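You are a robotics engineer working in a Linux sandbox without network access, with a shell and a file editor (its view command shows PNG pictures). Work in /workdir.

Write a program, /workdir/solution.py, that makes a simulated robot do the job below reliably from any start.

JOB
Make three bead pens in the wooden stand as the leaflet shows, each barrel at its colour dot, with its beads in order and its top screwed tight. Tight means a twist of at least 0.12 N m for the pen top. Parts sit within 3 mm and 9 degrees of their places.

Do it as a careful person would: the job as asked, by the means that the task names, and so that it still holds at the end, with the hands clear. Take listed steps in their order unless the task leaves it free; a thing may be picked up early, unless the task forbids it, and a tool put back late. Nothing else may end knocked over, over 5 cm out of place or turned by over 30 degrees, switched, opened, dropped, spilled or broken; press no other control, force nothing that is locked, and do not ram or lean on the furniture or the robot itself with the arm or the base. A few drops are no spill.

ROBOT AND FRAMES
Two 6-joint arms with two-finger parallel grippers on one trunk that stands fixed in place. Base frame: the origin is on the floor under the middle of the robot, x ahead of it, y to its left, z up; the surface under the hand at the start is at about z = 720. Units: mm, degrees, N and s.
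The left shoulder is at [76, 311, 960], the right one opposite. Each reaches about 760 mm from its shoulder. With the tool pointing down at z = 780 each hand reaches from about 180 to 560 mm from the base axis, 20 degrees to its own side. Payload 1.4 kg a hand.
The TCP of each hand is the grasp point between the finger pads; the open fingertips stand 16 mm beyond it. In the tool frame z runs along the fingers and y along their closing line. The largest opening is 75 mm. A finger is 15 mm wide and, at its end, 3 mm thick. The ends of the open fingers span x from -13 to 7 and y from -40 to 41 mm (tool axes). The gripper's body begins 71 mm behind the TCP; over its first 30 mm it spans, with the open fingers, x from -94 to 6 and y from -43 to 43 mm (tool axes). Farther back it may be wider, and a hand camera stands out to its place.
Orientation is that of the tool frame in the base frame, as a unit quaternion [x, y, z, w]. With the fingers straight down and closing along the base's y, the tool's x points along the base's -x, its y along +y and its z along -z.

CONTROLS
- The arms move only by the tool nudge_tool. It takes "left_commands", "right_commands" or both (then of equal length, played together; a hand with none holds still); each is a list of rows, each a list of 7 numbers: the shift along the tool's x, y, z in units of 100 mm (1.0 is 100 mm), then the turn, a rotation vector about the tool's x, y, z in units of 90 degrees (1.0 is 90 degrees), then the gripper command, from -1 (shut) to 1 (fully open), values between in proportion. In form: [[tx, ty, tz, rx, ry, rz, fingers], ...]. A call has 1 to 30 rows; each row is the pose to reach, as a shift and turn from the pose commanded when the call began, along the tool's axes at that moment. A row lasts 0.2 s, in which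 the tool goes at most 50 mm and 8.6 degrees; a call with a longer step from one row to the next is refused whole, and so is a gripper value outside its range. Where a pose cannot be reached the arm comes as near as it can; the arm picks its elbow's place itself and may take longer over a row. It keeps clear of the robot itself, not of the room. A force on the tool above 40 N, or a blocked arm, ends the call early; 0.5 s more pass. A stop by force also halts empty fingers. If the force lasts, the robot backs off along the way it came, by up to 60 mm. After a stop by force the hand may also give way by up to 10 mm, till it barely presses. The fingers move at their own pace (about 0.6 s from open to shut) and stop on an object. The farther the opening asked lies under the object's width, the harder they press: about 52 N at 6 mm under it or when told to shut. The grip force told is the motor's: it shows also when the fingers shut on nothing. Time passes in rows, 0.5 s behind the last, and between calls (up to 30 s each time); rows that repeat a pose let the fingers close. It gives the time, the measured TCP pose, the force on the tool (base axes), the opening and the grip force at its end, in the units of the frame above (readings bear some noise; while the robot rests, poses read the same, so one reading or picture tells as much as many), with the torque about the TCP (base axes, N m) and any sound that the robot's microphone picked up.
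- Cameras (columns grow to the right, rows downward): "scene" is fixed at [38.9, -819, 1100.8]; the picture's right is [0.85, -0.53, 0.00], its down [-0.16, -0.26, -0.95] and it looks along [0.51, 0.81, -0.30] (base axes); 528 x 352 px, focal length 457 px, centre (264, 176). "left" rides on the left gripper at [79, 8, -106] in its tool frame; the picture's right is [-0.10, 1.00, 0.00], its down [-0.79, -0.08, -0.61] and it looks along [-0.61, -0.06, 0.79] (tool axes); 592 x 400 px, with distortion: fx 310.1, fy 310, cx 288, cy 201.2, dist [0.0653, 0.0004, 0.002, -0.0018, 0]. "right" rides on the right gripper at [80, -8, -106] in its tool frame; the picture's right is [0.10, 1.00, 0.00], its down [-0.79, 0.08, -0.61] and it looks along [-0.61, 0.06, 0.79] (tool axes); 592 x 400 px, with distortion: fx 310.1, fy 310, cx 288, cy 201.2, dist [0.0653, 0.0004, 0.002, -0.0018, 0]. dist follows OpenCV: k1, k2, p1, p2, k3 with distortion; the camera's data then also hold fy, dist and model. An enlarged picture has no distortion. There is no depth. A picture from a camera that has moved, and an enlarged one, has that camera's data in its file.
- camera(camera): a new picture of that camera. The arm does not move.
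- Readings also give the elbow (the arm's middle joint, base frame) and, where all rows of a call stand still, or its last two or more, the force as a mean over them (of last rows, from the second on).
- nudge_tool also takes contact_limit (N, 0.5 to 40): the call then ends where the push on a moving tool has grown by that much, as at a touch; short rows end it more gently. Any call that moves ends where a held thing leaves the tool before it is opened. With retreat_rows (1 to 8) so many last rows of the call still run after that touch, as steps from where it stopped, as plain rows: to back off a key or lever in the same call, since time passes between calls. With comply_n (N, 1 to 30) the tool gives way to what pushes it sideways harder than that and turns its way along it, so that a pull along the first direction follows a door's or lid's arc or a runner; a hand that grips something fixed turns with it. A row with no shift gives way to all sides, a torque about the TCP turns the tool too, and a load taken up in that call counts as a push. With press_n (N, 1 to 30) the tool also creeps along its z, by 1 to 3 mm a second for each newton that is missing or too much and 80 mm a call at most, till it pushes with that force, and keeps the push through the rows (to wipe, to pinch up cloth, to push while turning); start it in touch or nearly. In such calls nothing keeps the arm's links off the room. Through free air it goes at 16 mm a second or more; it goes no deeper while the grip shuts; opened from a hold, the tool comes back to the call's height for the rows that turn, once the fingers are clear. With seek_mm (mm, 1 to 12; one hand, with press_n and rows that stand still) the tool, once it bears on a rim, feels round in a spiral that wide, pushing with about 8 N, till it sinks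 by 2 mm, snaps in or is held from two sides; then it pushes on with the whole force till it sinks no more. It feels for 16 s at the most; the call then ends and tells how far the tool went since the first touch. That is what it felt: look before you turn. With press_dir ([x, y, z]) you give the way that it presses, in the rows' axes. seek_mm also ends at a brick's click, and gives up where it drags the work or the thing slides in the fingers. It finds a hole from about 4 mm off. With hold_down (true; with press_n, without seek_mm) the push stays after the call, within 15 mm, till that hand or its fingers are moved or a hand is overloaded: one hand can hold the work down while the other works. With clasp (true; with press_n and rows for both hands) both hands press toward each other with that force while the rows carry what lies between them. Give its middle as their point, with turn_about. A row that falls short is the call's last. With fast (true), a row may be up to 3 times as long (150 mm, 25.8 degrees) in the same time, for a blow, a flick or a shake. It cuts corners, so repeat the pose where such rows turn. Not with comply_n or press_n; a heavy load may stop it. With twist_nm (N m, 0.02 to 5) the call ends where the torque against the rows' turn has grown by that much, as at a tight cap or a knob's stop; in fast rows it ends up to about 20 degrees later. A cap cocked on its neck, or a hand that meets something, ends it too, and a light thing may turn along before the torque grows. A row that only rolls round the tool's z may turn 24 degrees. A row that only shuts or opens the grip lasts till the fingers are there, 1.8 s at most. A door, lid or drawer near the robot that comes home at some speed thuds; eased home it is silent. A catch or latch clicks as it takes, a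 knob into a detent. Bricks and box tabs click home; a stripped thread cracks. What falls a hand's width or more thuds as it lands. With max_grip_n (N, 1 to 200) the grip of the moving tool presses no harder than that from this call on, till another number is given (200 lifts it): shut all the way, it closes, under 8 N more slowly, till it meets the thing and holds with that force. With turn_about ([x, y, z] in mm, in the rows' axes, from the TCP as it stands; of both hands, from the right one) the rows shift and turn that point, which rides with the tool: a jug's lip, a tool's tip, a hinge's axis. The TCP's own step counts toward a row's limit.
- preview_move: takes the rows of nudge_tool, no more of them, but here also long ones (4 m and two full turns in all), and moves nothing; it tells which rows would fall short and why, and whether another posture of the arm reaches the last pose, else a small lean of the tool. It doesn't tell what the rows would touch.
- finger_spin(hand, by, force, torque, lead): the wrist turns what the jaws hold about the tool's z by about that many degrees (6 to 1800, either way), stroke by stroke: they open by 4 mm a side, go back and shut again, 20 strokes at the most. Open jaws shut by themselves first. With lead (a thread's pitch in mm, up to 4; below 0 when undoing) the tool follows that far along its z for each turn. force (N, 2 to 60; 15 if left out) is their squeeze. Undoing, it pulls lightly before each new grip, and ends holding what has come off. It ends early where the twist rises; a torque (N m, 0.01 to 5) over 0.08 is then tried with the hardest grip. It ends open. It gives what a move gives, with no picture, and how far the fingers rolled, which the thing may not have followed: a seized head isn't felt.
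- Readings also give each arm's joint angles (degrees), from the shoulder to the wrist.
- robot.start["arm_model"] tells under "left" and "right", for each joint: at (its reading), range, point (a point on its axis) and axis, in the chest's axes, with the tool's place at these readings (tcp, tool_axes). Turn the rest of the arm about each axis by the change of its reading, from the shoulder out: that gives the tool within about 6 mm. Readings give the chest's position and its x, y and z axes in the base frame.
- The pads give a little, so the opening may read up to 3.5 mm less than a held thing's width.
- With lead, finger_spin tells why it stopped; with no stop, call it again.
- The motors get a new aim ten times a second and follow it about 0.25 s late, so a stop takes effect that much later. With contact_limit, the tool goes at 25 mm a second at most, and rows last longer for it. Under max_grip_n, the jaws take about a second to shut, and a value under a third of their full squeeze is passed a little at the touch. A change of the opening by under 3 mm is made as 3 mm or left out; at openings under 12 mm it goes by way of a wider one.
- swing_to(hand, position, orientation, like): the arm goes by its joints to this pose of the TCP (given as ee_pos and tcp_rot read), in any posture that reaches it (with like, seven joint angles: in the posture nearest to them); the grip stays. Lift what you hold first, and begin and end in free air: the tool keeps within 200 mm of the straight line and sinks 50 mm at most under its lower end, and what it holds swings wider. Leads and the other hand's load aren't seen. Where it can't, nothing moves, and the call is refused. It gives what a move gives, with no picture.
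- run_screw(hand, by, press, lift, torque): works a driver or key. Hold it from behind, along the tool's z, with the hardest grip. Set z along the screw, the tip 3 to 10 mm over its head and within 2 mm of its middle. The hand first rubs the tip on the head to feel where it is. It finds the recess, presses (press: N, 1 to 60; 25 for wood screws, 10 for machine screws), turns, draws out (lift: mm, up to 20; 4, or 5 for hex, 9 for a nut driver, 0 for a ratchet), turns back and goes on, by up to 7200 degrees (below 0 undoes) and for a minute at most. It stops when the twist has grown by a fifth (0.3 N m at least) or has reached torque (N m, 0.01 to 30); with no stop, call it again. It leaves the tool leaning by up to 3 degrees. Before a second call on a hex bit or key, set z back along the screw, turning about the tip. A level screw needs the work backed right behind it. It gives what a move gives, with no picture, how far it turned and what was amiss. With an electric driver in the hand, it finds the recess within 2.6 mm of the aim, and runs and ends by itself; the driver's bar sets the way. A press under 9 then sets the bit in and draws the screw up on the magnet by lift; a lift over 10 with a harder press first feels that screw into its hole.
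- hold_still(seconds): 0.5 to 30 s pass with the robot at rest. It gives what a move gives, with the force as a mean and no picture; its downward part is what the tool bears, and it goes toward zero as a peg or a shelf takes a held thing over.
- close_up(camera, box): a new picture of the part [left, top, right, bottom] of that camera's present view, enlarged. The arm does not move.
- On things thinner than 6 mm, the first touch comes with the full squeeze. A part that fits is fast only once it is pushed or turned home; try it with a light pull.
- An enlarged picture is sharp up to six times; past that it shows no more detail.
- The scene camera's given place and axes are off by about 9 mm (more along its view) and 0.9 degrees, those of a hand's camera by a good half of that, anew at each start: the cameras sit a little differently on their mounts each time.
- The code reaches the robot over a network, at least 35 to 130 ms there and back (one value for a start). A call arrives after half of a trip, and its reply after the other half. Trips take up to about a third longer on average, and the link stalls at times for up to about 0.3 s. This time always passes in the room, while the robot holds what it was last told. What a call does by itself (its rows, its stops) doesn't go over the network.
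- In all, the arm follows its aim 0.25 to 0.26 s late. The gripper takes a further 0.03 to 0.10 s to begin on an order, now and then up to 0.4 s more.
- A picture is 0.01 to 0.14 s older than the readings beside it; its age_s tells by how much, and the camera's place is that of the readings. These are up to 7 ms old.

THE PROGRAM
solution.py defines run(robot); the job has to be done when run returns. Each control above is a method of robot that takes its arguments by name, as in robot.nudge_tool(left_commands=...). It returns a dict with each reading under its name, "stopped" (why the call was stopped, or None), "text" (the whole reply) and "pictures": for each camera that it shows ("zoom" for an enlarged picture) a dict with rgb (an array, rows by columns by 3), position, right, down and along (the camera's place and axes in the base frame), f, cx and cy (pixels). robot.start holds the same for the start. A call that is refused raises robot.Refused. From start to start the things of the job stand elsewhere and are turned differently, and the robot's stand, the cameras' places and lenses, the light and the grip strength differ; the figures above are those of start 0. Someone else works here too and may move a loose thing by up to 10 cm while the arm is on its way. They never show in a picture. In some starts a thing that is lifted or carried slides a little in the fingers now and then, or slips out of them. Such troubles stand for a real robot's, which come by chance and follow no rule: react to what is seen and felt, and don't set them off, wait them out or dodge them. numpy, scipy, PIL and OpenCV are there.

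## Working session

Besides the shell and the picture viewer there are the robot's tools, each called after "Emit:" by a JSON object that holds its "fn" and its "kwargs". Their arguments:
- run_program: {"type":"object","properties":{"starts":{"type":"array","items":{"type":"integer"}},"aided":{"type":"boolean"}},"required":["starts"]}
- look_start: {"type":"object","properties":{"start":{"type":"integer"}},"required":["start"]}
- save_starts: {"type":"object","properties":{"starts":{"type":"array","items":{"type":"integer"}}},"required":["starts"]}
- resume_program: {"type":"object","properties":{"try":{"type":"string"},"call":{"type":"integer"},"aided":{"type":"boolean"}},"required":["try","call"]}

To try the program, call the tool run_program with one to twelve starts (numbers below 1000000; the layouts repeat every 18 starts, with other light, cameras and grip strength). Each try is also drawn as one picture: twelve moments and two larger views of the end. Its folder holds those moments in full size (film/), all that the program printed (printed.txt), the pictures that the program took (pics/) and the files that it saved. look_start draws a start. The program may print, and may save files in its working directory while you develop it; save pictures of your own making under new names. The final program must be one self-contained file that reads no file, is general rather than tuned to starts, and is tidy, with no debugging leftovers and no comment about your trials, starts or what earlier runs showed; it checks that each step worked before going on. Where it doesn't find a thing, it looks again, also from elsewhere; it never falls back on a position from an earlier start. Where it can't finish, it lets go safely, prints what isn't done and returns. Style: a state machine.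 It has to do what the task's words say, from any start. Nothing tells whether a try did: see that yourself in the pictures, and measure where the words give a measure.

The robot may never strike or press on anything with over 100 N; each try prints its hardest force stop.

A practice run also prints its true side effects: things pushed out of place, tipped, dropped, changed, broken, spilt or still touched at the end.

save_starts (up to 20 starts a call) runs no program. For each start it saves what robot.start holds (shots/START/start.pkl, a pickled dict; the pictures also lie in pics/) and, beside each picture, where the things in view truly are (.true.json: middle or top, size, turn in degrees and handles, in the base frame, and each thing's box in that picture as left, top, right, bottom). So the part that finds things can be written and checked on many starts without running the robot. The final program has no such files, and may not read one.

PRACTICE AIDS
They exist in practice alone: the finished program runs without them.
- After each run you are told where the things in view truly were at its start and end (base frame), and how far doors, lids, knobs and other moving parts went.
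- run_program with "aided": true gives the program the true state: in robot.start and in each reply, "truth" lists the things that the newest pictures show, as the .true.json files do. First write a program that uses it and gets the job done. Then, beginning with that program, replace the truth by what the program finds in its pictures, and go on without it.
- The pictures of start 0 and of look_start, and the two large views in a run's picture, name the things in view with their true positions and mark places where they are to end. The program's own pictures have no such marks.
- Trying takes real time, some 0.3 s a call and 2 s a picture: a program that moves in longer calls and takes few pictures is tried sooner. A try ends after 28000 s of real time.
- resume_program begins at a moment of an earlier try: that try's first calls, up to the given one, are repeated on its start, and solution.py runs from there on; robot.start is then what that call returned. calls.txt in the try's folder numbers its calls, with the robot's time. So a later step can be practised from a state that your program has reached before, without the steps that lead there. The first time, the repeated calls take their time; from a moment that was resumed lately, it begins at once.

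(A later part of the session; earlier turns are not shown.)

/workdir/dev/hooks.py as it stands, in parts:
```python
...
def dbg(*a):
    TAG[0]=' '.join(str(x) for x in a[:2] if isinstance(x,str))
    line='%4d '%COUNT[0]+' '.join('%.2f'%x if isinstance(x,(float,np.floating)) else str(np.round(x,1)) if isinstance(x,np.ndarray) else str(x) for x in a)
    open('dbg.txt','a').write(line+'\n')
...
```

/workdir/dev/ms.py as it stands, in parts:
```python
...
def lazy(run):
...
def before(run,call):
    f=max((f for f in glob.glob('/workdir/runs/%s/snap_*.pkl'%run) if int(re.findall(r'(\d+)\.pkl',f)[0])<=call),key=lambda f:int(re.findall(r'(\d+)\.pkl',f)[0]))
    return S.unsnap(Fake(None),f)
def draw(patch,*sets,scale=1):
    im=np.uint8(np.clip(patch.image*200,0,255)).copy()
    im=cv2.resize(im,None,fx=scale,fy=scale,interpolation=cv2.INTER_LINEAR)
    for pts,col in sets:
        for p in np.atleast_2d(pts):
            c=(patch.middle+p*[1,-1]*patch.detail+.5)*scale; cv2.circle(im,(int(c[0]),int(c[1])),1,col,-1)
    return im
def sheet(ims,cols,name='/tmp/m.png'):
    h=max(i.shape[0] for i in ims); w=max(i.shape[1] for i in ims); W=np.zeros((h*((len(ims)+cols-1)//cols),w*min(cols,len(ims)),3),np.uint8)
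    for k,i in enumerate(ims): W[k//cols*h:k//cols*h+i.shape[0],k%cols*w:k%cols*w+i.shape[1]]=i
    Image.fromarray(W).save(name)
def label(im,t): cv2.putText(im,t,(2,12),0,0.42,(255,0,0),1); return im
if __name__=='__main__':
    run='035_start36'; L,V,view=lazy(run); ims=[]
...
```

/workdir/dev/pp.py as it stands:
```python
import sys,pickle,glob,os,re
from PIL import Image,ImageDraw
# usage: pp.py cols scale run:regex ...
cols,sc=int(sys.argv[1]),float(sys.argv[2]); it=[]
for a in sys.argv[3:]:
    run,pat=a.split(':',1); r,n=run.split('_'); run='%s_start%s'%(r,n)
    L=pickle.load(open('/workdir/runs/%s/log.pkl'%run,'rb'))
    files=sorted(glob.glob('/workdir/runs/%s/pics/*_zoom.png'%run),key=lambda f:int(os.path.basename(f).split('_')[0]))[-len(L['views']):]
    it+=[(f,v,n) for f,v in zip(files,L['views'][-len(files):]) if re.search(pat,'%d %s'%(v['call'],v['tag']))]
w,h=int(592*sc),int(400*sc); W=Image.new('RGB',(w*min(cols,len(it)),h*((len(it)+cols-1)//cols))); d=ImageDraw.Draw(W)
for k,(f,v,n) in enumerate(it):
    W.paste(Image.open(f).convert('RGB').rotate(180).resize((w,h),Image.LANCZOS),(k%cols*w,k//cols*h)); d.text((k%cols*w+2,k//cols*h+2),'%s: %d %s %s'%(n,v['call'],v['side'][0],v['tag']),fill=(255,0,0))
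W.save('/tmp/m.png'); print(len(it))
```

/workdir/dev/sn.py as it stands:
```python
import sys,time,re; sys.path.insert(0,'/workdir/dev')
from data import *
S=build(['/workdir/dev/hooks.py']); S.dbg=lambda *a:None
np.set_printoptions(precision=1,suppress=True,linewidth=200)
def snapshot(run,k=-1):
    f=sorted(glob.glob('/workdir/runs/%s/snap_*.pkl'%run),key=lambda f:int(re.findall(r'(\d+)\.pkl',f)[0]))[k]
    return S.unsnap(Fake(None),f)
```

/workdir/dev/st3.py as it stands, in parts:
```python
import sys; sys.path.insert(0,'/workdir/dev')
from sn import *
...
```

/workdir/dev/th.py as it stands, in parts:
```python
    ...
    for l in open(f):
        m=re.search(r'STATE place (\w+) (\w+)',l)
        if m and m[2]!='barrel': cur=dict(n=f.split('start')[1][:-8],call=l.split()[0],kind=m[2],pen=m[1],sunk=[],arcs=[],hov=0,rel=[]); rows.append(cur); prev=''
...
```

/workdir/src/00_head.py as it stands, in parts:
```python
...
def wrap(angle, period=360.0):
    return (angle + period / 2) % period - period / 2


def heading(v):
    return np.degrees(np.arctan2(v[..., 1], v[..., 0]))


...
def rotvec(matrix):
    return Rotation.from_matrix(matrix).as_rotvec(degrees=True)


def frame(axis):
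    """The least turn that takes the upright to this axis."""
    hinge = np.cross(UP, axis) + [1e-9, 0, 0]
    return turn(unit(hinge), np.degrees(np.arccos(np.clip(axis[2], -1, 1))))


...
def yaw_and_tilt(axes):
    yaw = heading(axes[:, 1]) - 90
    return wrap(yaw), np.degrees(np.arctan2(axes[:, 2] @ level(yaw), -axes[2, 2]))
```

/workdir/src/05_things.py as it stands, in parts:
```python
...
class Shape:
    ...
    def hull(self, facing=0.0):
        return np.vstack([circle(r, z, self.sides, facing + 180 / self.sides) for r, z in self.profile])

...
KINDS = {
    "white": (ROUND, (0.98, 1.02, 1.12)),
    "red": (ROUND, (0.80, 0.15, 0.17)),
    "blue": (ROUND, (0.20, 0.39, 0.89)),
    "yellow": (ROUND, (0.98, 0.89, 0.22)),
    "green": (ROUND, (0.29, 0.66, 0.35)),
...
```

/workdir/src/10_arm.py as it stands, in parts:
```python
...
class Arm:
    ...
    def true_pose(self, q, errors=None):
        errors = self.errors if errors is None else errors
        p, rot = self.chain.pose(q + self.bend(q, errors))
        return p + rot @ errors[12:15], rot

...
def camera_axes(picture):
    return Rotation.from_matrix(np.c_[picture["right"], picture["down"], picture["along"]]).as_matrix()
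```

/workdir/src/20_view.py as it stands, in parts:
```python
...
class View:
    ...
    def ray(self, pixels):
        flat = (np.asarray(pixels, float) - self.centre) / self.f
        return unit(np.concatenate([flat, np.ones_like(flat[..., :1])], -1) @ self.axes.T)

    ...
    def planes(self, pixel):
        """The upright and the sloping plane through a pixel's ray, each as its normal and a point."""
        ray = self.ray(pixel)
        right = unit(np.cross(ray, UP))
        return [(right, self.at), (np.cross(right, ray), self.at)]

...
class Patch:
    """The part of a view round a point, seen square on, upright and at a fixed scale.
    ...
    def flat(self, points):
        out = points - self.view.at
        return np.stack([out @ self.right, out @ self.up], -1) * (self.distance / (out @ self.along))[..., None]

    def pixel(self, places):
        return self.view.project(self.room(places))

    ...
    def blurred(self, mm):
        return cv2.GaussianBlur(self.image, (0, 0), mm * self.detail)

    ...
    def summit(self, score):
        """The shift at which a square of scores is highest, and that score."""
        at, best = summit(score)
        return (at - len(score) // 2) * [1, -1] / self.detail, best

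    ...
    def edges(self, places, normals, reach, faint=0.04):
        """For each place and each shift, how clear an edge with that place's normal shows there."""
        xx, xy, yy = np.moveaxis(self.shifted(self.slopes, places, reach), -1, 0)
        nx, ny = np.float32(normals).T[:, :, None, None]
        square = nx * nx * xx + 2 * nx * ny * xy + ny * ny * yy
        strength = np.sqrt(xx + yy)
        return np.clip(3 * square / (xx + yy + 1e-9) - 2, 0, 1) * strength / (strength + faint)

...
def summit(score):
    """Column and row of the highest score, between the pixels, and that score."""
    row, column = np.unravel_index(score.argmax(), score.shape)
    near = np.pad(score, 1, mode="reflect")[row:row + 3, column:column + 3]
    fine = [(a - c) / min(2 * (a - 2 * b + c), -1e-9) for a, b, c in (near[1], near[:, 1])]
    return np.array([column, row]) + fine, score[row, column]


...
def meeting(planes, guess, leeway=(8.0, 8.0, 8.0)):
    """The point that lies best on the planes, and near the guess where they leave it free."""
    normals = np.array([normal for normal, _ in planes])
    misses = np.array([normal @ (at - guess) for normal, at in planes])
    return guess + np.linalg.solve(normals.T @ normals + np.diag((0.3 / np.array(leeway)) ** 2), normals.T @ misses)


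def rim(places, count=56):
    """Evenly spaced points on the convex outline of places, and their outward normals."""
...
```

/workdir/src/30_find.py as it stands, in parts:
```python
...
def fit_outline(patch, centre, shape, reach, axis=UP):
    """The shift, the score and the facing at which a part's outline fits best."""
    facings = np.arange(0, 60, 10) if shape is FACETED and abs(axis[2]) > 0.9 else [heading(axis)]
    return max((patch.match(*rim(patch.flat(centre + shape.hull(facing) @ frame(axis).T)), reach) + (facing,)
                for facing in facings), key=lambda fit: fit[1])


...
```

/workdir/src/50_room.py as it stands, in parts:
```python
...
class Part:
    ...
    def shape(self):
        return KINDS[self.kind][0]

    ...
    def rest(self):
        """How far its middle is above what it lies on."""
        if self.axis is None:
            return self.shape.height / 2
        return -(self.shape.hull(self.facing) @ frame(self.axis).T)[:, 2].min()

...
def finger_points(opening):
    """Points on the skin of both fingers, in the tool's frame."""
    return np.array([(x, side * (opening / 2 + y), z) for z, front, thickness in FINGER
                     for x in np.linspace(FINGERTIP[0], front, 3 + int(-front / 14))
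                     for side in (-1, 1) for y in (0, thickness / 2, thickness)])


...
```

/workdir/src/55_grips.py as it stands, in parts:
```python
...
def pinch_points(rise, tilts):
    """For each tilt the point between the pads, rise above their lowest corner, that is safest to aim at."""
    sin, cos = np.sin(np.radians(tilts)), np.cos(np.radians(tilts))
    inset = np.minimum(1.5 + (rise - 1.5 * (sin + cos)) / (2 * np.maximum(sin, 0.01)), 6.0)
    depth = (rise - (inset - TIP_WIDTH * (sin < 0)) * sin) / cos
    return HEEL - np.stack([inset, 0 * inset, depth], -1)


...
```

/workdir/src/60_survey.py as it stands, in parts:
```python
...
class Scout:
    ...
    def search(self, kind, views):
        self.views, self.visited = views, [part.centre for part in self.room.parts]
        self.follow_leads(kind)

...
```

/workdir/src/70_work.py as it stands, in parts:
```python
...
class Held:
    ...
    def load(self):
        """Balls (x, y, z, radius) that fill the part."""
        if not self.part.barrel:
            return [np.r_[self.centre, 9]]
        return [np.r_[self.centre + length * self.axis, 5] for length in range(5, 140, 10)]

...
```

```bash
cd /workdir; seg(){ awk -v a=$2 -v b=$3 '$1>=a && $1<=b' runs/038_start$1/dbg.txt | grep -v "STATE \(recover\|look_again\|locate\|choose\)" | cut -c1-150; echo; }; grep -h "check red" runs/038_start66/dbg.txt; grep -h " check " runs/038_start*/dbg.txt | grep gap | awk '{print $3,$4}' | sort | awk '{a[$1]=a[$1]" "$2} END{for(k in a) print k,a[k]}'; seg 69 1335 1390; seg 70 1230 1280; grep -h "holder\|stance\|  top\|centre" runs/038_start{54,62,63,69}/dbg.txt | cut -c1-150
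```

```text
 808 check red 0.72 [ 4.2 -6. ] gap 0.07
gold  0.59 0.59 0.60 0.60 0.62 0.62 0.63 0.63 0.63 0.63 0.63 0.64 0.65 0.65 0.65 0.66 0.67 0.67 0.70 0.72
purple  0.19 0.23 0.24 0.27 0.33 0.68 0.74 0.75 0.77 0.78 0.79 0.79 0.79 0.80 0.80 0.80
red  0.70 0.72 0.72 0.74 0.76 0.77 0.77 0.78
yellow  0.77 0.78 0.79 0.79 0.80 0.80 0.81 0.81 0.82
white  0.19 0.20 0.20 0.21 0.23 0.24 0.24 0.26 0.26 0.27 0.60 0.63 0.68 0.69 0.69 0.72 0.73 0.74 0.74 0.75 0.75 0.75 0.75 0.76 0.77 0.77 0.77 0.78 0.81 0.82
pink  0.70 0.74 0.74 0.74 0.75 0.76 0.76 0.78 0.79 0.84
top  0.16 0.18 0.22 0.24 0.25 0.30 0.31 0.36 0.48 0.58 0.64 0.67 0.67 0.69 0.70 0.72 0.73 0.73 0.74 0.75 0.76 0.77 0.78 0.79
black  0.43 0.44 0.49 0.51 0.53 0.56 0.57 0.62
teal  0.74 0.74 0.76 0.76 0.78 0.78 0.79
green  0.73 0.75 0.76 0.78 0.80 0.81 0.81
blue  0.77 0.78 0.78 0.79 0.80 0.80 0.80 0.81 0.81 0.82 0.83
1341 STATE screw teal None 1875.80
1341 merit 11.82
1341 stance right 30.00 40.00 0.00 -70.00
1351 holder waist [ 1.8  3.  -3.3] True [ 0.1  0.1 -0.2] 8.90 51.30 [0.4 0.2 0.4]
1356   top 0.63 [ 1.8 -0.5]
1360   top 0.34 [-5.  -5.5]
1360 TROUBLE the top of the teal pen is not to be seen
1360 STATE leave teal None 1909.90
1368 STATE screw teal None 1926.30
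1368 merit 11.82
1368 stance right 30.00 40.00 0.00 -70.00
1378 holder waist [ 4.9  3.4 -2.8] True [-0.1 -0.   0.4] 9.20 51.20 [-1.1 -0.3  0.5]
1383   top 0.65 [ 0.4 -0.4]
1387   top 0.34 [-4.8 -3.9]
1387 TROUBLE the top of the teal pen is not to be seen
1387 STATE leave teal None 1958.40

1233   hover True was 8.4
1236   held own 0.67 fingers 0.50 [-0.6 -0.6] arc 0.40 [-0.6 -0.5] depth 0.9
1236   bead below 0.54 [-0.2 -1. ]
1236   bead below 0.74 [-0.6 -0.2]
1236   measure [-0.9  1.9  0.4] hold [-0.7  0.   0.5] tip [19.8  4.9 -4.5] rel [1.5 0.8 5.1]
1239  sunk True [-1.4 -0.7  2.1]
1241   held own 0.67 fingers 0.38 [0.6 1.8] arc 0.41 [ 0.5 -1.3] depth 0.4
1241   bead below 0.54 [ 0.2 -0.6]
1241   bead below 0.59 [-0.1 -0.7]
1241   measure [-1.6  0.7  1.1] hold [-0.2  0.   0.3] tip [19.5  4.8 -4.5] rel [ 0.4 -0.4 -4.3]
1243 STATE check purple top 1771.50
1244 check top 0.48 [ 0.1 -8.7] gap 0.45
1248 check top 0.36 [ 7. -3.] gap 0.07
1252 check top 0.30 [3.2 2.7] gap 0.12
1257 check top 0.31 [-1.4  5.2] gap 0.23
1261 check top 0.58 [4.3 2. ] gap 0.21
1261 STATE screw pink None 1814.10
1261 merit 5.46
1261 stance left -100.00 45.00 100.00 10.00
1266 TROUBLE the pink barrel is not to be seen
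1266 STATE leave pink None 1827.90
1269 STATE screw pink None 1837.50
1269 merit 5.46
1269 stance left -100.00 45.00 100.00 10.00
1273 TROUBLE the pink barrel is not to be seen
1273 STATE leave pink None 1848.00
1276 STATE screw pink None 1858.30
1276 merit 5.46
1276 stance left -100.00 60.00 70.00 10.00
1280 TROUBLE the pink barrel is not to be seen

 987 stance left -100.00 45.00 90.00 0.00
1003 holder waist [-1.9 -2.1 -1.6] True [ 1.3 -0.3  0.3] 9.10 51.90 [3.7 0.4 0. ]
1009   top 0.69 [-2. -1.]
1013   top 0.61 [-0.  -0.8]
1013   centre [-0.1  2.  -1.3] [np.float64(0.1), np.float64(-0.2), np.float64(0.1), np.float64(0.2)]
1051 stance left -30.00 25.00 80.00 10.00
1058 holder waist [3.6 2.4 0.5] True [-0.7 -0.8  0.3] 9.10 51.90 [-1.3  0.   0.9]
1063   top 0.62 [1.6 1.1]
1067   top 0.70 [ 3.1 -0.9]
1067   centre [ 3.  -0.9 -0.7] [np.float64(-0.0), np.float64(0.0), np.float64(-0.0), np.float64(-0.0)]
1131 stance left 10.00 10.00 50.00 -20.00
1139 holder waist [ 2.2  0.4 -0.7] True [ 0.1 -0.7  0.6] 9.10 52.40 [-1.3  2.9  1.2]
1144   top 0.60 [-3.6  5.6]
1148   top 0.62 [4.8 5. ]
1148   centre [7.2 1.7 1.2] [np.float64(0.0), np.float64(-0.0), np.float64(-0.0), np.float64(-0.0)]
1123 stance left -70.00 45.00 80.00 20.00
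1134 holder waist [ 2.7 -2.7 -4.4] True [0.7 0.1 0. ] 9.10 58.00 [0.6 0.4 0. ]
1140   top 0.68 [-1.6 -2.8]
1144   top 0.64 [-0.7 -2.7]
1144   centre [-0.5  1.5 -3.2] [np.float64(0.1), np.float64(-0.2), np.float64(0.0), np.float64(0.2)]
1188 stance right 30.00 0.00 50.00 -10.00
1195 holder waist [ 2.3  0.2 -0.2] True [ 0.1  0.3 -0.8] 9.10 58.20 [-1.1 -0.5  0.1]
1200   top 0.74 [ 1.4 -0.6]
1204   top 0.74 [ 0.5 -1.8]
1204   centre [-0.6 -1.3 -1. ] [np.float64(0.1), np.float64(-0.1), np.float64(0.0), np.float64(0.1)]
1252 stance right 90.00 10.00 70.00 -20.00
1260 holder waist [ 2.8  2.9 -2.4] True [-0.6 -0.2 -0.5] 9.10 57.90 [-0.5 -1.8  0. ]
1265   top 0.68 [-5.6 -1.2]
1269   top 0.63 [-1.6  3.1]
1269   centre [ 0.7  5.4 -0.8] [np.float64(0.3), np.float64(-0.4), np.float64(0.3), np.float64(0.4)]
 926 stance right 0.00 10.00 -30.00 -100.00
 938 holder waist [ 2.2  4.  -1.5] True [-0.2 -0.1 -0.3] 9.10 52.10 [1.6 3.6 0.3]
 944   top 0.74 [ 4.1 -0.7]
 948   top 0.73 [ 2.4 -3.1]
 948   centre [-4.   0.2 -1.4] [np.float64(-0.3), np.float64(0.5), np.float64(-0.3), np.float64(-0.4)]
1001 stance right -10.00 10.00 30.00 -60.00
1008 holder waist [ 3.1  3.3 -2.3] True [ 0.1  0.2 -0.2] 9.10 52.00 [-1.6 -3.7  1.2]
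1013   top 0.70 [ 1.5 -1.8]
1017   top 0.80 [ 0.1 -1.4]
1017   centre [-1.2 -0.1 -1.5] [np.float64(-0.4), np.float64(0.5), np.float64(-0.4), np.float64(-0.5)]
1059 stance right 10.00 25.00 -30.00 -90.00
1069 holder waist [ 1.7  5.3 -2.9] True [-0.5 -0.9 -0.3] 9.10 52.00 [-0.6  0.   0. ]
1074   top 0.78 [-0.6 -2.2]
1078   top 0.72 [-0.7 -0. ]
1078   centre [ 0.9  0.6 -1.2] [np.float64(-0.2), np.float64(0.8), np.float64(-0.3), np.float64(-0.8)]
1250 stance left -80.00 60.00 60.00 20.00
1259 holder waist [ 2.7 -1.8 -0.6] True [ 0.3 -0.1 -0.7] 9.20 51.00 [-1.8  0.9  1.1]
1265   top 0.64 [-0.4 -1.3]
1269   top 0.63 [ 3.1 -2. ]
1269   centre [ 4.6  2.2 -2.2] [np.float64(0.1), np.float64(-0.4), np.float64(-0.1), np.float64(0.4)]
1341 stance right 30.00 40.00 0.00 -70.00
1351 holder waist [ 1.8  3.  -3.3] True [ 0.1  0.1 -0.2] 8.90 51.30 [0.4 0.2 0.4]
1356   top 0.63 [ 1.8 -0.5]
1360   top 0.34 [-5.  -5.5]
1368 stance right 30.00 40.00 0.00 -70.00
1378 holder waist [ 4.9  3.4 -2.8] True [-0.1 -0.   0.4] 9.20 51.20 [-1.1 -0.3  0.5]
1383   top 0.65 [ 0.4 -0.4]
1387   top 0.34 [-4.8 -3.9]
1395 stance right 30.00 40.00 -20.00 -70.00
1402 holder waist [ 0.1  1.7 -3. ] True [-0.7 -0.3 -0.3] 8.90 50.90 [-0.6 -0.9  1.1]
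1407   top 0.62 [ 2.2 -0.5]
1411   top 0.62 [ 2.4 -0.2]
1411   centre [-1.7 -1.7 -0.4] [np.float64(-0.1), np.float64(0.6), np.float64(-0.1), np.float64(-0.5)]
1475 stance right 90.00 50.00 -20.00 -70.00
1482 holder waist [ 7.7  3.4 -5.4] True [ 0.2 -0.7  0.3] 9.20 50.60 [-5.4 -0.4  1.6]
1488   top 0.71 [-0.5  0.1]
1492   top 0.70 [ 1.7 -0.4]
1492   centre [ 1.2 -2.4 -0.8] [np.float64(0.0), np.float64(-0.1), np.float64(-0.0), np.float64(0.2)]
```

```bash
cd /workdir; python3 dev/pp.py 5 0.5 038_66:'^808 check' 038_69:'^(1356|1360|1383|1387) ' 038_70:'^(1244|1248|1252|1261|1266) ' ; python3 - <<'EOF'
import pickle,numpy as np
for run,name in (('038_start70','pen stand'),('038_start66','round bead')):
    L=pickle.load(open('/workdir/runs/%s/log.pkl'%run,'rb')); last=None
    for c in L['calls']:
        for t in c.get('truth') or []:
            if run.endswith('70') and t['name']==name:
                if last is None or np.linalg.norm(np.array(t['centre'])-last)>1.5: print(run,c['n'],c['stack'],t['centre'],t['yaw']); last=np.array(t['centre'])
            if run.endswith('66') and t['name']==name and c['n']>800 and np.linalg.norm(np.array(t['centre'])[:2]-[500,85])<45 and t['centre'][2] not in (823,822):
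                if last is None or np.linalg.norm(np.array(t['centre'])-last)>2.5: print(run,c['n'],c['stack'],t['centre'],t['yaw']); last=np.array(t['centre'])
EOF
```

```text
10
038_start66 801 look<measure<line_up<thread<place [515.0, 69.0, 885.0] -76.0
038_start66 802 play<dip<sink<thread<place [515.0, 69.0, 871.0] -76.0
038_start66 803 play<dip<sink<thread<place [514.0, 70.0, 868.0] -76.0
038_start66 806 play<grip<thread<place<run [515.0, 69.0, 859.0] -76.0
038_start66 942 play<trim<settle<hover<line_up [514.0, 66.0, 859.0] -76.0
038_start66 948 play<trim<settle<hover<line_up [517.0, 65.0, 859.0] -77.0
038_start66 949 play<trim<settle<hover<line_up [515.0, 67.0, 859.0] -77.0
038_start66 952 play<trim<settle<hover<line_up [517.0, 65.0, 859.0] -77.0
038_start66 954 play<trim<settle<hover<line_up [514.0, 66.0, 859.0] -77.0
038_start66 959 play<follow<go<hover<line_up [520.0, 63.0, 859.0] -77.0
038_start66 966 play<trim<settle<hover<line_up [504.0, 72.0, 824.0] 135.0
038_start66 966 play<trim<settle<hover<line_up [500.0, 74.0, 860.0] -57.0
038_start66 967 play<trim<settle<hover<line_up [505.0, 74.0, 868.0] -65.0
038_start66 968 play<trim<settle<hover<line_up [508.0, 74.0, 869.0] -66.0
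038_start66 970 play<trim<settle<hover<line_up [511.0, 73.0, 859.0] -71.0
038_start66 971 play<trim<settle<hover<line_up [505.0, 75.0, 862.0] -44.0
038_start66 972 play<trim<settle<hover<line_up [508.0, 73.0, 871.0] -28.0
038_start66 973 play<trim<settle<hover<line_up [509.0, 72.0, 859.0] -16.0
038_start66 977 play<follow<go<hover<line_up [506.0, 75.0, 866.0] -15.0
038_start66 979 play<trim<settle<hover<line_up [473.0, 97.0, 739.0] -22.0
038_start66 980 play<trim<settle<hover<line_up [476.0, 100.0, 733.0] -59.0
```

View /tmp/m.png

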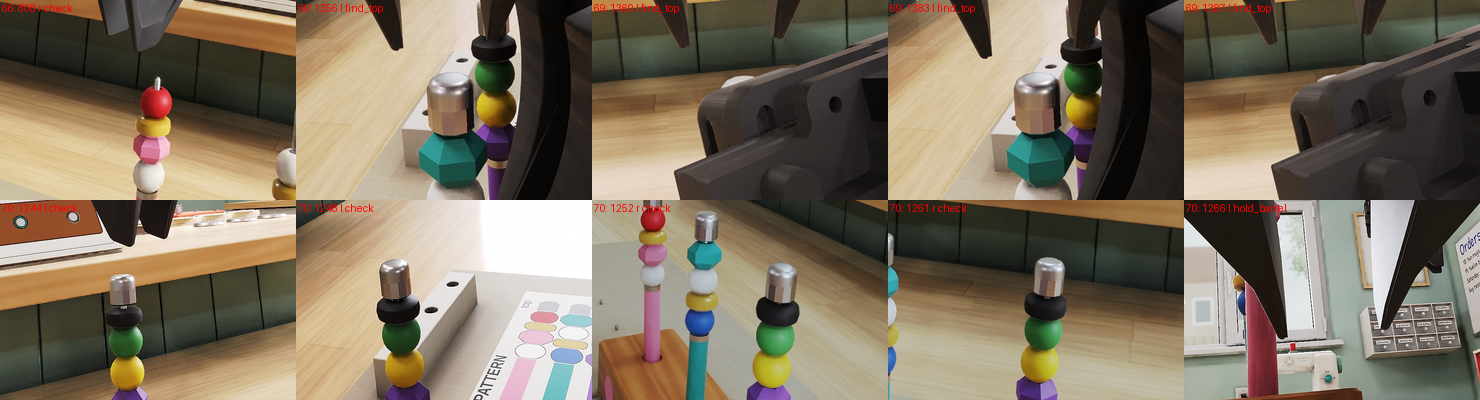

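```bash
cd /workdir; cat > dev/sil.py <<'EOF'
import sys; sys.path.insert(0,'/workdir/dev')
from ms import *
def cases(run):
    L,V,view=lazy(run); cur=None; out=[]
    for l in open('/workdir/runs/%s/dbg.txt'%run):
        n=int(l.split()[0]); m=re.search(r'STATE place (\w+) (\w+)',l)
        if m and m[2]!='barrel': cur=dict(pen=m[1],kind=m[2],start=n,meas=[])
        elif cur and ' measure ' in l: cur['meas'].append(n)
        elif cur and 'STATE check' in l: cur['check']=n+1; out.append(cur); cur=None
        elif 'STATE' in l: cur=None
    return L,V,view,out
def changed(now,before):
    d=np.linalg.norm(np.sqrt(now.blurred(0.2))-np.sqrt(before.blurred(0.2)),axis=-1)
    k=2*int(0.7*now.detail)+1
    return d, np.clip((d-0.015)/np.maximum(cv2.dilate(d,np.ones((k,k)))-0.015,0.03),0,1)
if __name__=='__main__':
    ims=[]
    for run in sys.argv[1:]:
        L,V,view,cs=cases('038_start'+run)
        for c in cs[:12:3]:
            n=c['meas'][0]; side=view(n); own=view(max(k for k in V if k<n)); 
            b=view(min(k for k in V if k>=c['check'])); 
            p,rot=own.arm.true_pose(own.q); ctr=p+rot@np.array([0,0,10.])
            P,Q=S.Patch(side,ctr,(22,22),5.0),S.Patch(b,ctr,(22,22),5.0)
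            d,f=changed(P,Q)
            ims+=[label(draw(P),'%s %d %s'%(run,n,c['kind'])),np.uint8(np.clip(f*255,0,255))[...,None].repeat(3,-1)]
    sheet(ims,8)
EOF
python3 dev/sil.py 55 65 67 66
```

```text
(no output)
```

View /tmp/m.png

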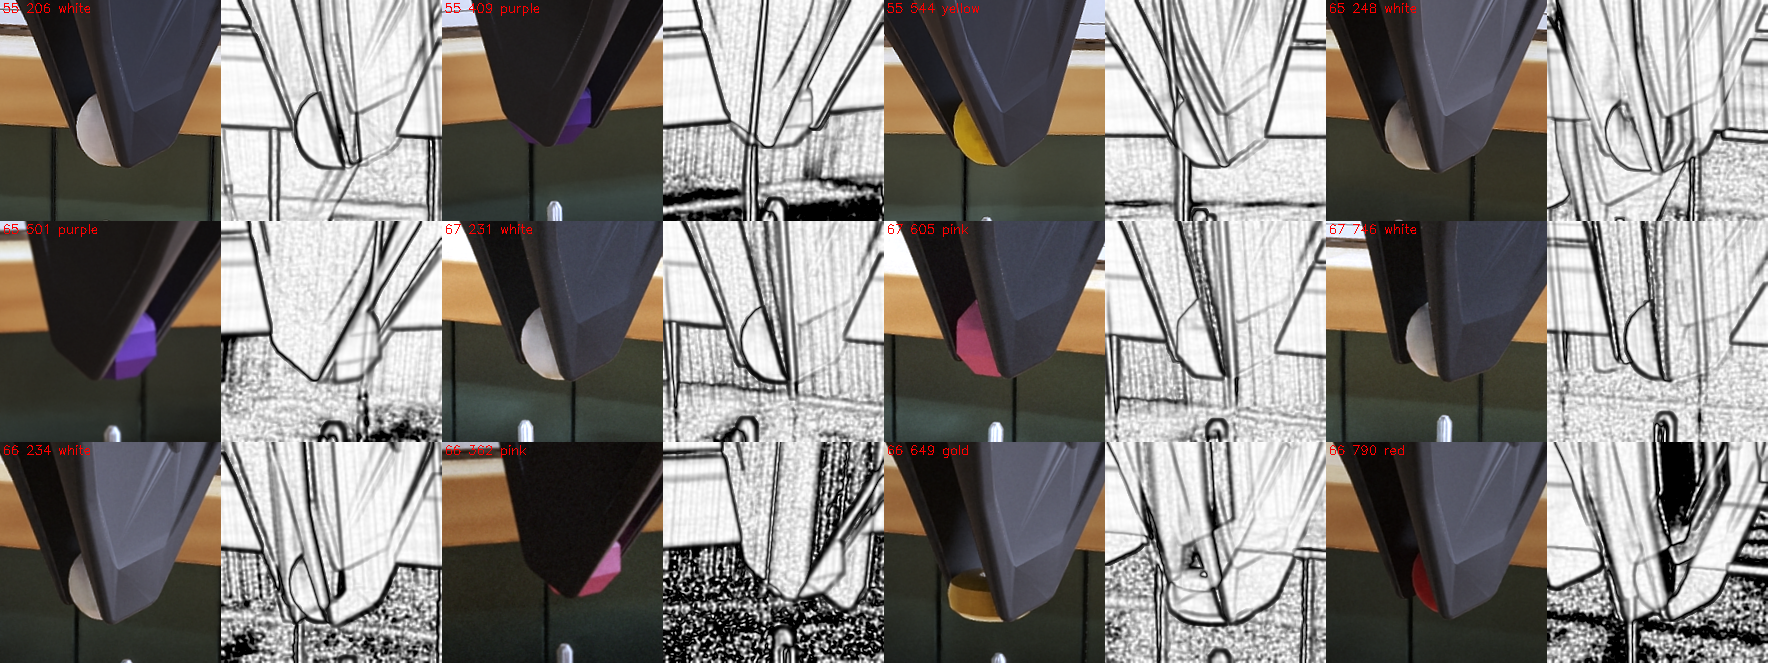

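```bash
cd /workdir; cat > dev/sil2.py <<'EOF'
import sys; sys.path.insert(0,'/workdir/dev')
from ms import *
import pickle
def cases(run):
    L,V,view=lazy(run); cur=None; out=[]
    for l in open('/workdir/runs/%s/dbg.txt'%run):
        n=int(l.split()[0]); m=re.search(r'STATE place (\w+) (\w+)',l)
        if m and m[2]!='barrel': cur=dict(pen=m[1],kind=m[2],start=n,meas=[],sunk=[]); out.append(cur)
        elif cur and ' measure ' in l: cur['meas'].append(n)
        elif cur and ' sunk ' in l: cur['sunk'].append(n)
        elif 'STATE' in l: cur=None
    return L,V,view,[c for c in out if c['meas']]
def held(own,shape):
    p,rot=own.arm.true_pose(own.q); tilt=S.yaw_and_tilt(rot)[1]
    c=p+rot@S.pinch_points(shape.height/2,np.float64(tilt))
    P=S.Patch(own,c,detail=6.0); shift,score,_=S.fit_outline(P,c,shape,6)
    return p,rot,S.meeting(own.planes(P.pixel(shift)),c,(5,5,0.5)),score
def inside(hull,places,margin):
    return np.array([cv2.pointPolygonTest(np.float32(hull),tuple(pl),True)>-margin for pl in places])
def outline(patch,p,rot,width,centre,shape,axis=S.UP):
    skin=S.finger_points(width); skin=skin[skin[:,2]>-15]
    near=np.sign((patch.view.at-p)@rot[:,1])
    bodies=[p+skin[skin[:,1]*near>0]@rot.T,centre+shape.hull()@S.frame(axis).T,p+skin[skin[:,1]*near<0]@rot.T]
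    rims=[S.rim(patch.flat(b),n) for b,n in zip(bodies,(120,56,120))]; out=[]
    for k,(pl,no) in enumerate(rims):
        keep=np.linalg.norm(pl-patch.flat(centre),axis=1)<18
        for other,_ in rims[:k]: keep&=~inside(other,pl,0.6)
        out.append((pl[keep],no[keep]))
    return out
def peaks(score,detail):
    (c,r),s=S.summit(score); y,x=np.indices(score.shape); rest=np.where(np.hypot(x-c,y-r)>2*detail,score,0)
    return (np.array([c,r])-len(score)//2)*[1,-1]/detail,s,rest.max()
if __name__=='__main__':
    R=[]
    for run in sorted(glob.glob('/workdir/runs/038_start*')):
        run=os.path.basename(run); L,V,view,cs=cases(run)
        for c in cs:
            n=c['meas'][0]; side=view(n); own=view(max(k for k in V if k<n)); shape=S.KINDS[c['kind']][0]
            p,rot,ctr,so=held(own,shape); P=S.Patch(side,ctr,(30,30),5.0)
            o=outline(P,p,rot,own.arm.width,ctr,shape); e=[P.edges(pl,no,10) if len(pl) else np.zeros((0,101,101)) for pl,no in o]
            sh,s,s2=peaks(np.concatenate(e).mean(0),5.0)
            sw=abs(S.wrap(S.heading(ctr-side.at)-S.yaw_and_tilt(rot)[0]))
            im=draw(P,*[(pl+sh,col) for (pl,_),col in zip(o,((255,0,0),(0,255,0),(0,128,255)))])[40:-40,40:-40].copy()
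            R.append((run[-2:],n,c['kind'],so,sh,s,s2,sw,[len(x) for x in e],label(im,'%s %d %.2f %.2f sw%d'%(run[-2:],n,s,s2,sw))))
    pickle.dump(R,open('/tmp/R.pkl','wb'))
    print(len(R)); print('score',np.percentile([r[5] for r in R],[0,5,25,50,75]).round(2).tolist(),'margin',np.percentile([r[5]-r[6] for r in R],[0,5,10,25,50]).round(2).tolist(),'swing',np.percentile([r[7] for r in R],[0,10,50,90,100]))
    print('offset',np.percentile(np.abs([r[4] for r in R]),[50,90,100],axis=0))
    R.sort(key=lambda r:r[5]-r[6]); sheet([r[-1] for r in R[:14]+R[30::25][:7]],7)
EOF
time python3 dev/sil2.py
```

```text
152
score [0.42, 0.47, 0.54, 0.58, 0.63] margin [0.0, 0.01, 0.03, 0.05, 0.09] swing [ 46.   58.7  60.4 101.1 104.1]
offset [[1.4 1.3]
 [4.  3.1]
 [6.4 8.4]]
real	0m11.144s
user	0m10.793s
sys	0m0.382s
```

View /tmp/m.png

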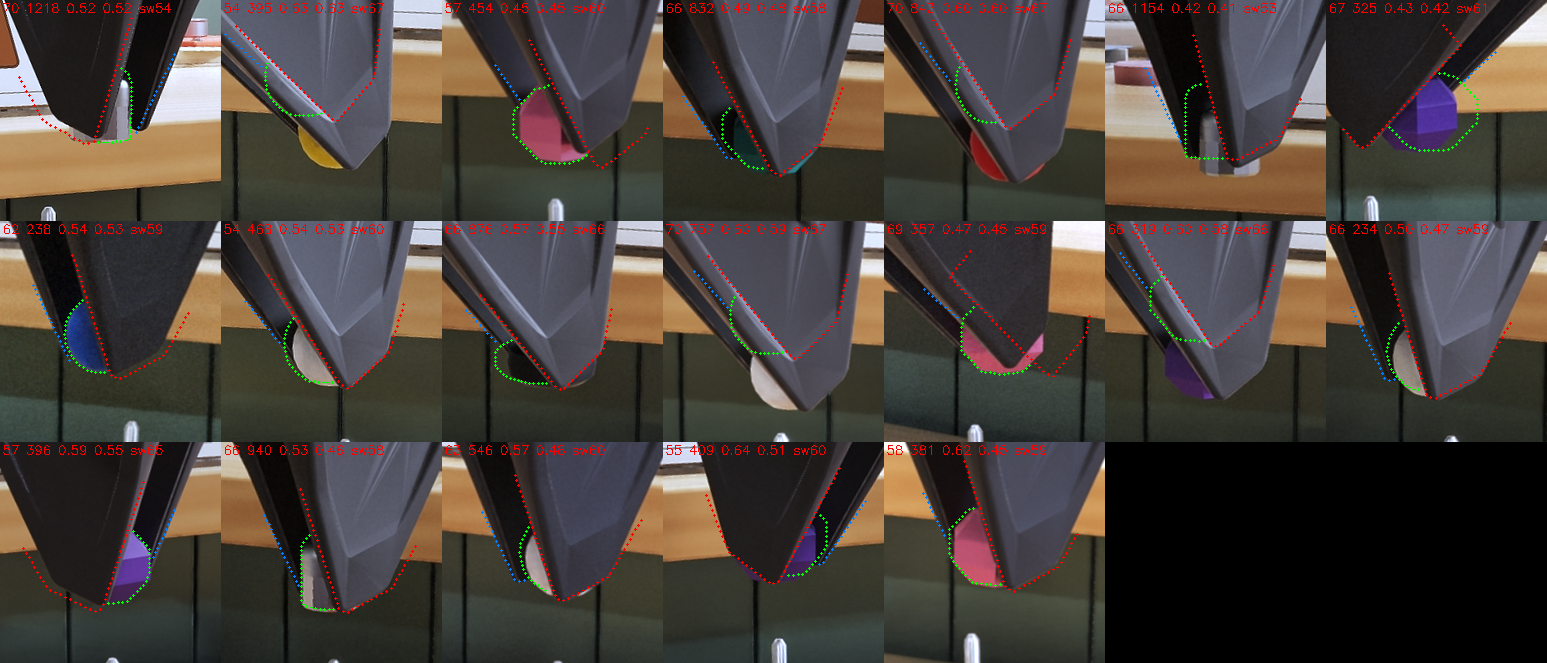

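```bash
cd /workdir; cat > dev/sil3.py <<'EOF'
import sys; sys.path.insert(0,'/workdir/dev')
from sil2 import *
ims=[]
for run in sys.argv[1:]:
    L,V,view,cs=cases('038_start'+run)
    for c in [c for c in cs if c['sunk']][:9:3]:
        n=c['meas'][0]; m=min(k for k in c['meas'] if k>c['sunk'][0]); a,b=view(n),view(m); own=view(max(k for k in V if k<m))
        p,rot=own.arm.true_pose(own.q); ctr=p+rot@np.array([0,0,10.])
        P,Q=S.Patch(b,ctr,(22,22),5.0),S.Patch(a,ctr,(22,22),5.0)
        A,B=[np.log(x.blurred(0.25)+0.05) for x in (P,Q)]
        r=(A-B); edge=np.vstack([r[-30:].reshape(-1,3),r[110:,:20].reshape(-1,3),r[110:,-20:].reshape(-1,3)]); g=np.median(edge,0)
        d=np.linalg.norm(r-g,axis=-1); e=np.linalg.norm(edge-g,axis=-1)
        print(run,n,np.round(g,3).tolist(),np.percentile(e,[50,80]).round(3).tolist(),np.abs(a.q-b.q).max().round(3))
        ims+=[label(draw(P),'%s %d %s'%(run,n,c['kind'])),np.uint8(np.clip(d*600,0,255))[...,None].repeat(3,-1)]
sheet(ims,6)
EOF
python3 dev/sil3.py 55 65 67 66
```

```text
55 206 [0.07400000095367432, 0.08799999952316284, 0.12200000137090683] [0.203, 0.396] 0.0
55 409 [-0.026000000536441803, -0.009999999776482582, 0.008999999612569809] [0.092, 0.168] 0.0
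55 544 [-0.07599999755620956, -0.08500000089406967, -0.07400000095367432] [0.076, 0.201] 0.0
65 248 [-0.08100000023841858, -0.10700000077486038, -0.0860000029206276] [0.244, 0.404] 0.0
65 501 [-0.07100000232458115, -0.04899999871850014, -0.03400000184774399] [0.089, 0.153] 0.0
67 231 [-0.23399999737739563, -0.22699999809265137, -0.23499999940395355] [0.116, 0.229] 0.0
67 605 [-0.20100000500679016, -0.19499999284744263, -0.19300000369548798] [0.087, 0.19] 0.0
67 746 [-0.15800000727176666, -0.14800000190734863, -0.14300000667572021] [0.091, 0.182] 0.0
66 234 [-0.3100000023841858, -0.27900001406669617, -0.26499998569488525] [0.109, 0.208] 0.0
66 362 [0.17499999701976776, 0.19900000095367432, 0.23100000619888306] [0.106, 0.209] 0.0
66 575 [-0.004000000189989805, -0.013000000268220901, -0.023000000044703484] [0.052, 0.136] 0.0
```

View /tmp/m.png

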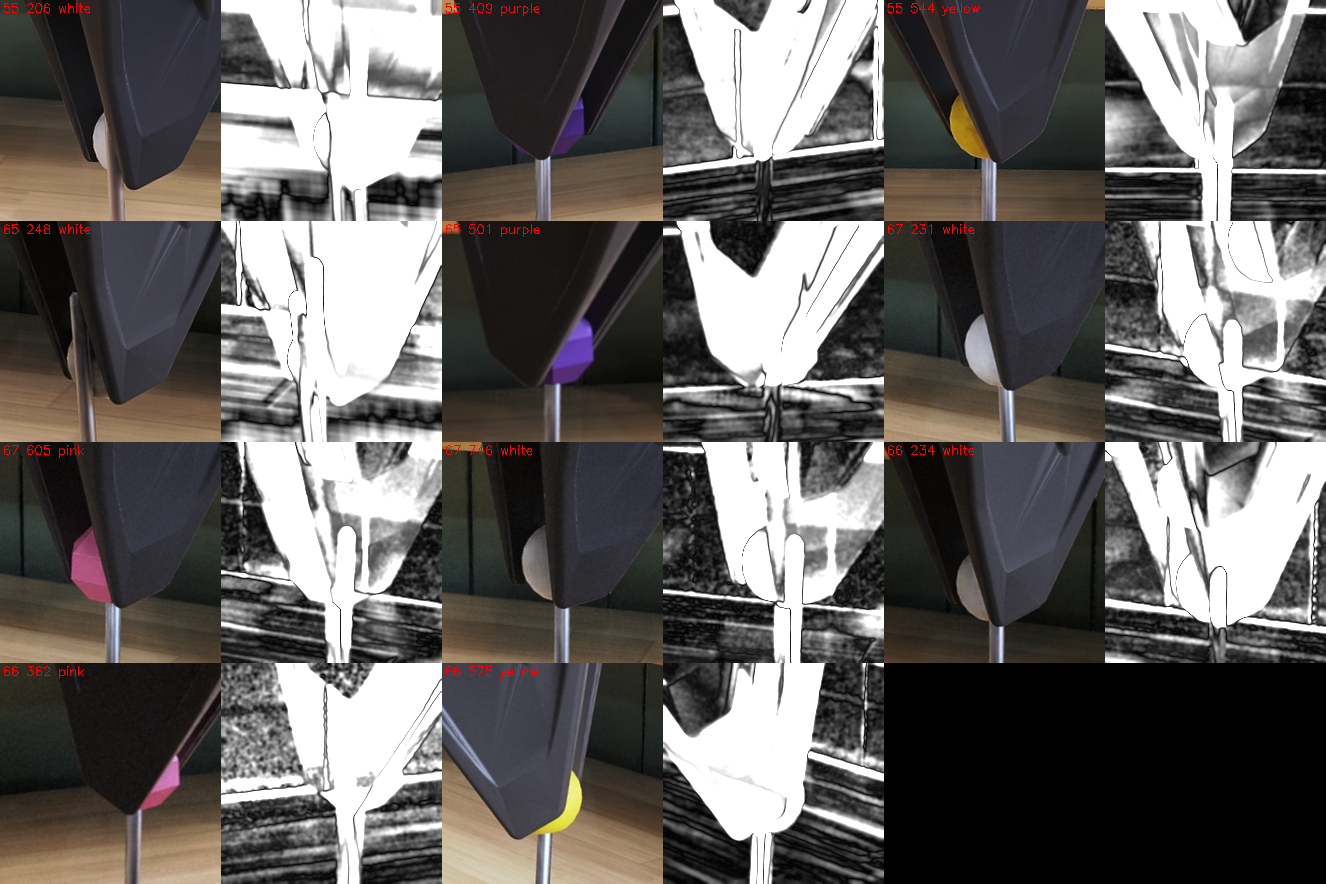

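```bash
cd /workdir; cat > dev/sil4.py <<'EOF'
import sys; sys.path.insert(0,'/workdir/dev')
from sil2 import *
np.set_printoptions(precision=2,suppress=True)
for run in sys.argv[1:]:
    L,V,view,cs=cases('038_start'+run)
    for c in [c for c in cs if c['sunk']][:9:3]:
        ref=None; print(run,c['kind'])
        for n in c['meas'][:5]:
            v=V[n][1]; pic=v['pic']; ax=S.camera_axes(pic); w=view(n)
            if ref is None: ref=(np.array(pic['position']),ax); T=w.at+w.ray(w.size/2)*230; P0=S.Patch(w,T,(50,30),4.0)
            P=S.Patch(w,T,(50,30),4.0); sh=[]
            for sl in (slice(0,100),slice(300,400)):
                a,b=[np.float32(np.log(x.blurred(0.4).mean(-1)+0.05))[:200,sl] for x in (P0,P)]
                r=cv2.matchTemplate(b,a[20:-20,20:-20],cv2.TM_CCOEFF_NORMED); at,s=S.summit(r); sh.append(((at-20)/4).round(2).tolist())
            print('  ',n,'dpos',np.array(pic['position'])-ref[0],'drot',S.rotvec(ax@ref[1].T),'f %.1f c %.1f %.1f'%(pic['f'],pic['cx'],pic['cy']),sh,pic.get('age_s'))
EOF
python3 dev/sil4.py 55 67 66
```

```text
55 white
   206 dpos [0. 0. 0.] drot [0. 0. 0.] f 1307.0 c 293.4 566.2 [[-0.0, -0.0], [-0.01, -0.0]] 0.085
   216 dpos [0.4 0.9 0.4] drot [ 0.14 -0.04 -0.05] f 1306.7 c 297.6 597.1 [[0.08, 0.67], [0.15, 0.51]] 0.102
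   227 dpos [1.  1.6 1. ] drot [ 0.26 -0.09 -0.09] f 1307.7 c 276.8 607.7 [[0.18, 1.28], [0.33, 0.96]] 0.106
   243 dpos [1.6 2.5 1.7] drot [ 0.37 -0.15 -0.09] f 1307.7 c 264.3 616.0 [[0.26, 1.87], [0.48, 1.41]] 0.097
   262 dpos [2.  3.2 1.8] drot [ 0.44 -0.17 -0.13] f 1308.4 c 251.7 663.7 [[0.33, 2.37], [5.0, 1.68]] 0.109
55 purple
   409 dpos [0. 0. 0.] drot [0. 0. 0.] f 1307.0 c 310.2 549.5 [[-0.0, -0.0], [-0.0, -0.0]] 0.097
   417 dpos [ 0.  -1.   0.6] drot [-0.17 -0.05  0.02] f 1307.0 c 310.2 562.0 [[-1.18, 0.75], [-0.35, 0.81]] 0.088
   420 dpos [ 0.1 -1.3  0.8] drot [-0.21 -0.07  0.02] f 1307.7 c 318.4 603.5 [[-2.27, 0.98], [-0.45, 1.09]] 0.111
55 yellow
   544 dpos [0. 0. 0.] drot [0. 0. 0.] f 1307.7 c 310.1 574.6 [[-0.01, -0.0], [0.0, -0.0]] 0.109
   551 dpos [ 0.1 -0.3 -0.5] drot [-0.08  0.05 -0.05] f 1307.7 c 301.6 599.5 [[-0.46, -0.41], [0.58, -0.3]] 0.099
   554 dpos [ 0.1 -0.4 -0.5] drot [-0.09  0.05 -0.06] f 1307.7 c 297.6 595.3 [[-0.53, -0.48], [-2.65, -0.4]] 0.112
   557 dpos [ 0.3 -0.6 -0.7] drot [-0.11  0.08 -0.09] f 1307.7 c 289.1 636.5 [[-0.65, -0.64], [-0.74, -0.48]] 0.102
67 white
   231 dpos [0. 0. 0.] drot [0. 0. 0.] f 1307.0 c 322.6 545.5 [[0.0, -0.0], [0.0, 0.0]] 0.042
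   236 dpos [0.4 0.5 0.3] drot [ 0.09 -0.04 -0.03] f 1303.4 c 305.8 558.8 [[-0.01, 0.47], [0.04, 0.42]] 0.052
   240 dpos [0.8 0.9 0.4] drot [ 0.13 -0.06 -0.06] f 1307.0 c 293.4 607.5 [[-0.07, 0.83], [0.04, 0.71]] 0.03
67 pink
   605 dpos [0. 0. 0.] drot [0. 0. 0.] f 1307.7 c 326.9 533.0 [[0.0, -0.0], [0.01, -0.0]] 0.049
   609 dpos [0.4 0.4 0.3] drot [ 0.07 -0.02 -0.02] f 1307.7 c 335.2 549.7 [[-0.01, 0.39], [-0.0, 0.32]] 0.031
   612 dpos [0.7 0.6 0.6] drot [ 0.11 -0.04 -0.05] f 1308.4 c 322.7 603.7 [[-0.02, 0.64], [3.42, 0.76]] 0.029
67 white
   746 dpos [0. 0. 0.] drot [0. 0. 0.] f 1307.7 c 330.9 558.0 [[0.0, -0.0], [0.0, 0.01]] 0.053
   749 dpos [0.1 0.2 0.2] drot [ 0.04 -0.01 -0.01] f 1308.4 c 343.5 570.4 [[-0.0, 0.18], [0.03, 0.13]] 0.026
   752 dpos [0.4 0.5 0.4] drot [ 0.08 -0.03 -0.04] f 1308.4 c 331.1 620.2 [[-0.01, 0.53], [5.0, 0.67]] 0.03
66 white
   234 dpos [0. 0. 0.] drot [0. 0. 0.] f 1307.0 c 285.0 574.4 [[0.0, -0.0], [-0.0, -0.0]] 0.052
   244 dpos [0.7 0.3 0.6] drot [ 0.09 -0.09 -0.05] f 1307.7 c 293.6 613.8 [[0.24, 0.76], [0.23, 0.67]] 0.033
   247 dpos [0.8 0.5 0.7] drot [ 0.11 -0.11 -0.06] f 1308.4 c 289.3 649.2 [[-1.65, 0.78], [0.17, 0.81]] 0.042
66 pink
   362 dpos [0. 0. 0.] drot [0. 0. 0.] f 1307.7 c 326.9 586.8 [[-0.0, 0.01], [-0.01, -0.0]] 0.037
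   371 dpos [-0.5  0.2 -0.9] drot [0.08 0.09 0.  ] f 1308.4 c 335.1 607.8 [[-1.92, -0.78], [-0.03, -0.91]] 0.041
   375 dpos [-0.6  0.3 -1.2] drot [0.12 0.13 0.01] f 1309.2 c 343.4 641.0 [[0.22, -1.22], [4.08, -1.58]] 0.054
66 yellow
   575 dpos [0. 0. 0.] drot [0. 0. 0.] f 1306.3 c 255.9 553.5 [[0.0, 0.0], [0.0, -0.0]] 0.038
   581 dpos [0.5 0.3 0.6] drot [ 0.03 -0.11  0.04] f 1307.0 c 264.1 590.9 [[-0.15, 0.34], [0.07, 0.67]] 0.049
   587 dpos [1.4 0.5 0.9] drot [ 0.07 -0.24  0.06] f 1307.7 c 259.9 628.4 [[-0.32, 0.7], [0.07, 1.32]] 0.024
   590 dpos [1.6 0.7 1. ] drot [ 0.07 -0.28  0.08] f 1306.7 c 268.3 601.2 [[-0.36, 0.94], [0.07, 1.53]] 0.046
   596 dpos [2.2 0.9 1.4] drot [ 0.07 -0.34  0.11] f 1307.7 c 268.3 599.5 [[-0.52, 1.24], [0.11, 1.98]] 0.026
```

```bash
cd /workdir; cat > dev/sil5.py <<'EOF'
import sys; sys.path.insert(0,'/workdir/dev')
from sil2 import *
def fingerness(patch):
    im=patch.blurred(0.25); r,g,b=np.moveaxis(im,-1,0)
    green=(g-np.minimum(r,b))/(g+0.1); tint=(im.max(-1)-im.min(-1))/(im.max(-1)+0.1)
    return np.clip((0.10-green)/0.07,0,1)*np.clip((0.42-tint)/0.15,0,1)*np.clip((0.75-g)/0.25,0,1)
if __name__=='__main__':
    ims=[]
    for run in sorted(glob.glob('/workdir/runs/038_start*')):
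        run=os.path.basename(run); L,V,view,cs=cases(run)
        for c in cs[int(sys.argv[1])::7][:2]:
            n=c['meas'][0]; side=view(n); own=view(max(k for k in V if k<n)); shape=S.KINDS[c['kind']][0]
            p,rot,ctr,so=held(own,shape); P=S.Patch(side,ctr,(19,19),4.5)
            ims+=[label(draw(P),'%s %d %s'%(run[-2:],n,c['kind'])),np.uint8(fingerness(P)*255)[...,None].repeat(3,-1)]
    sheet(ims,8)
EOF
python3 dev/sil5.py 1
```

```text
(no output)
```

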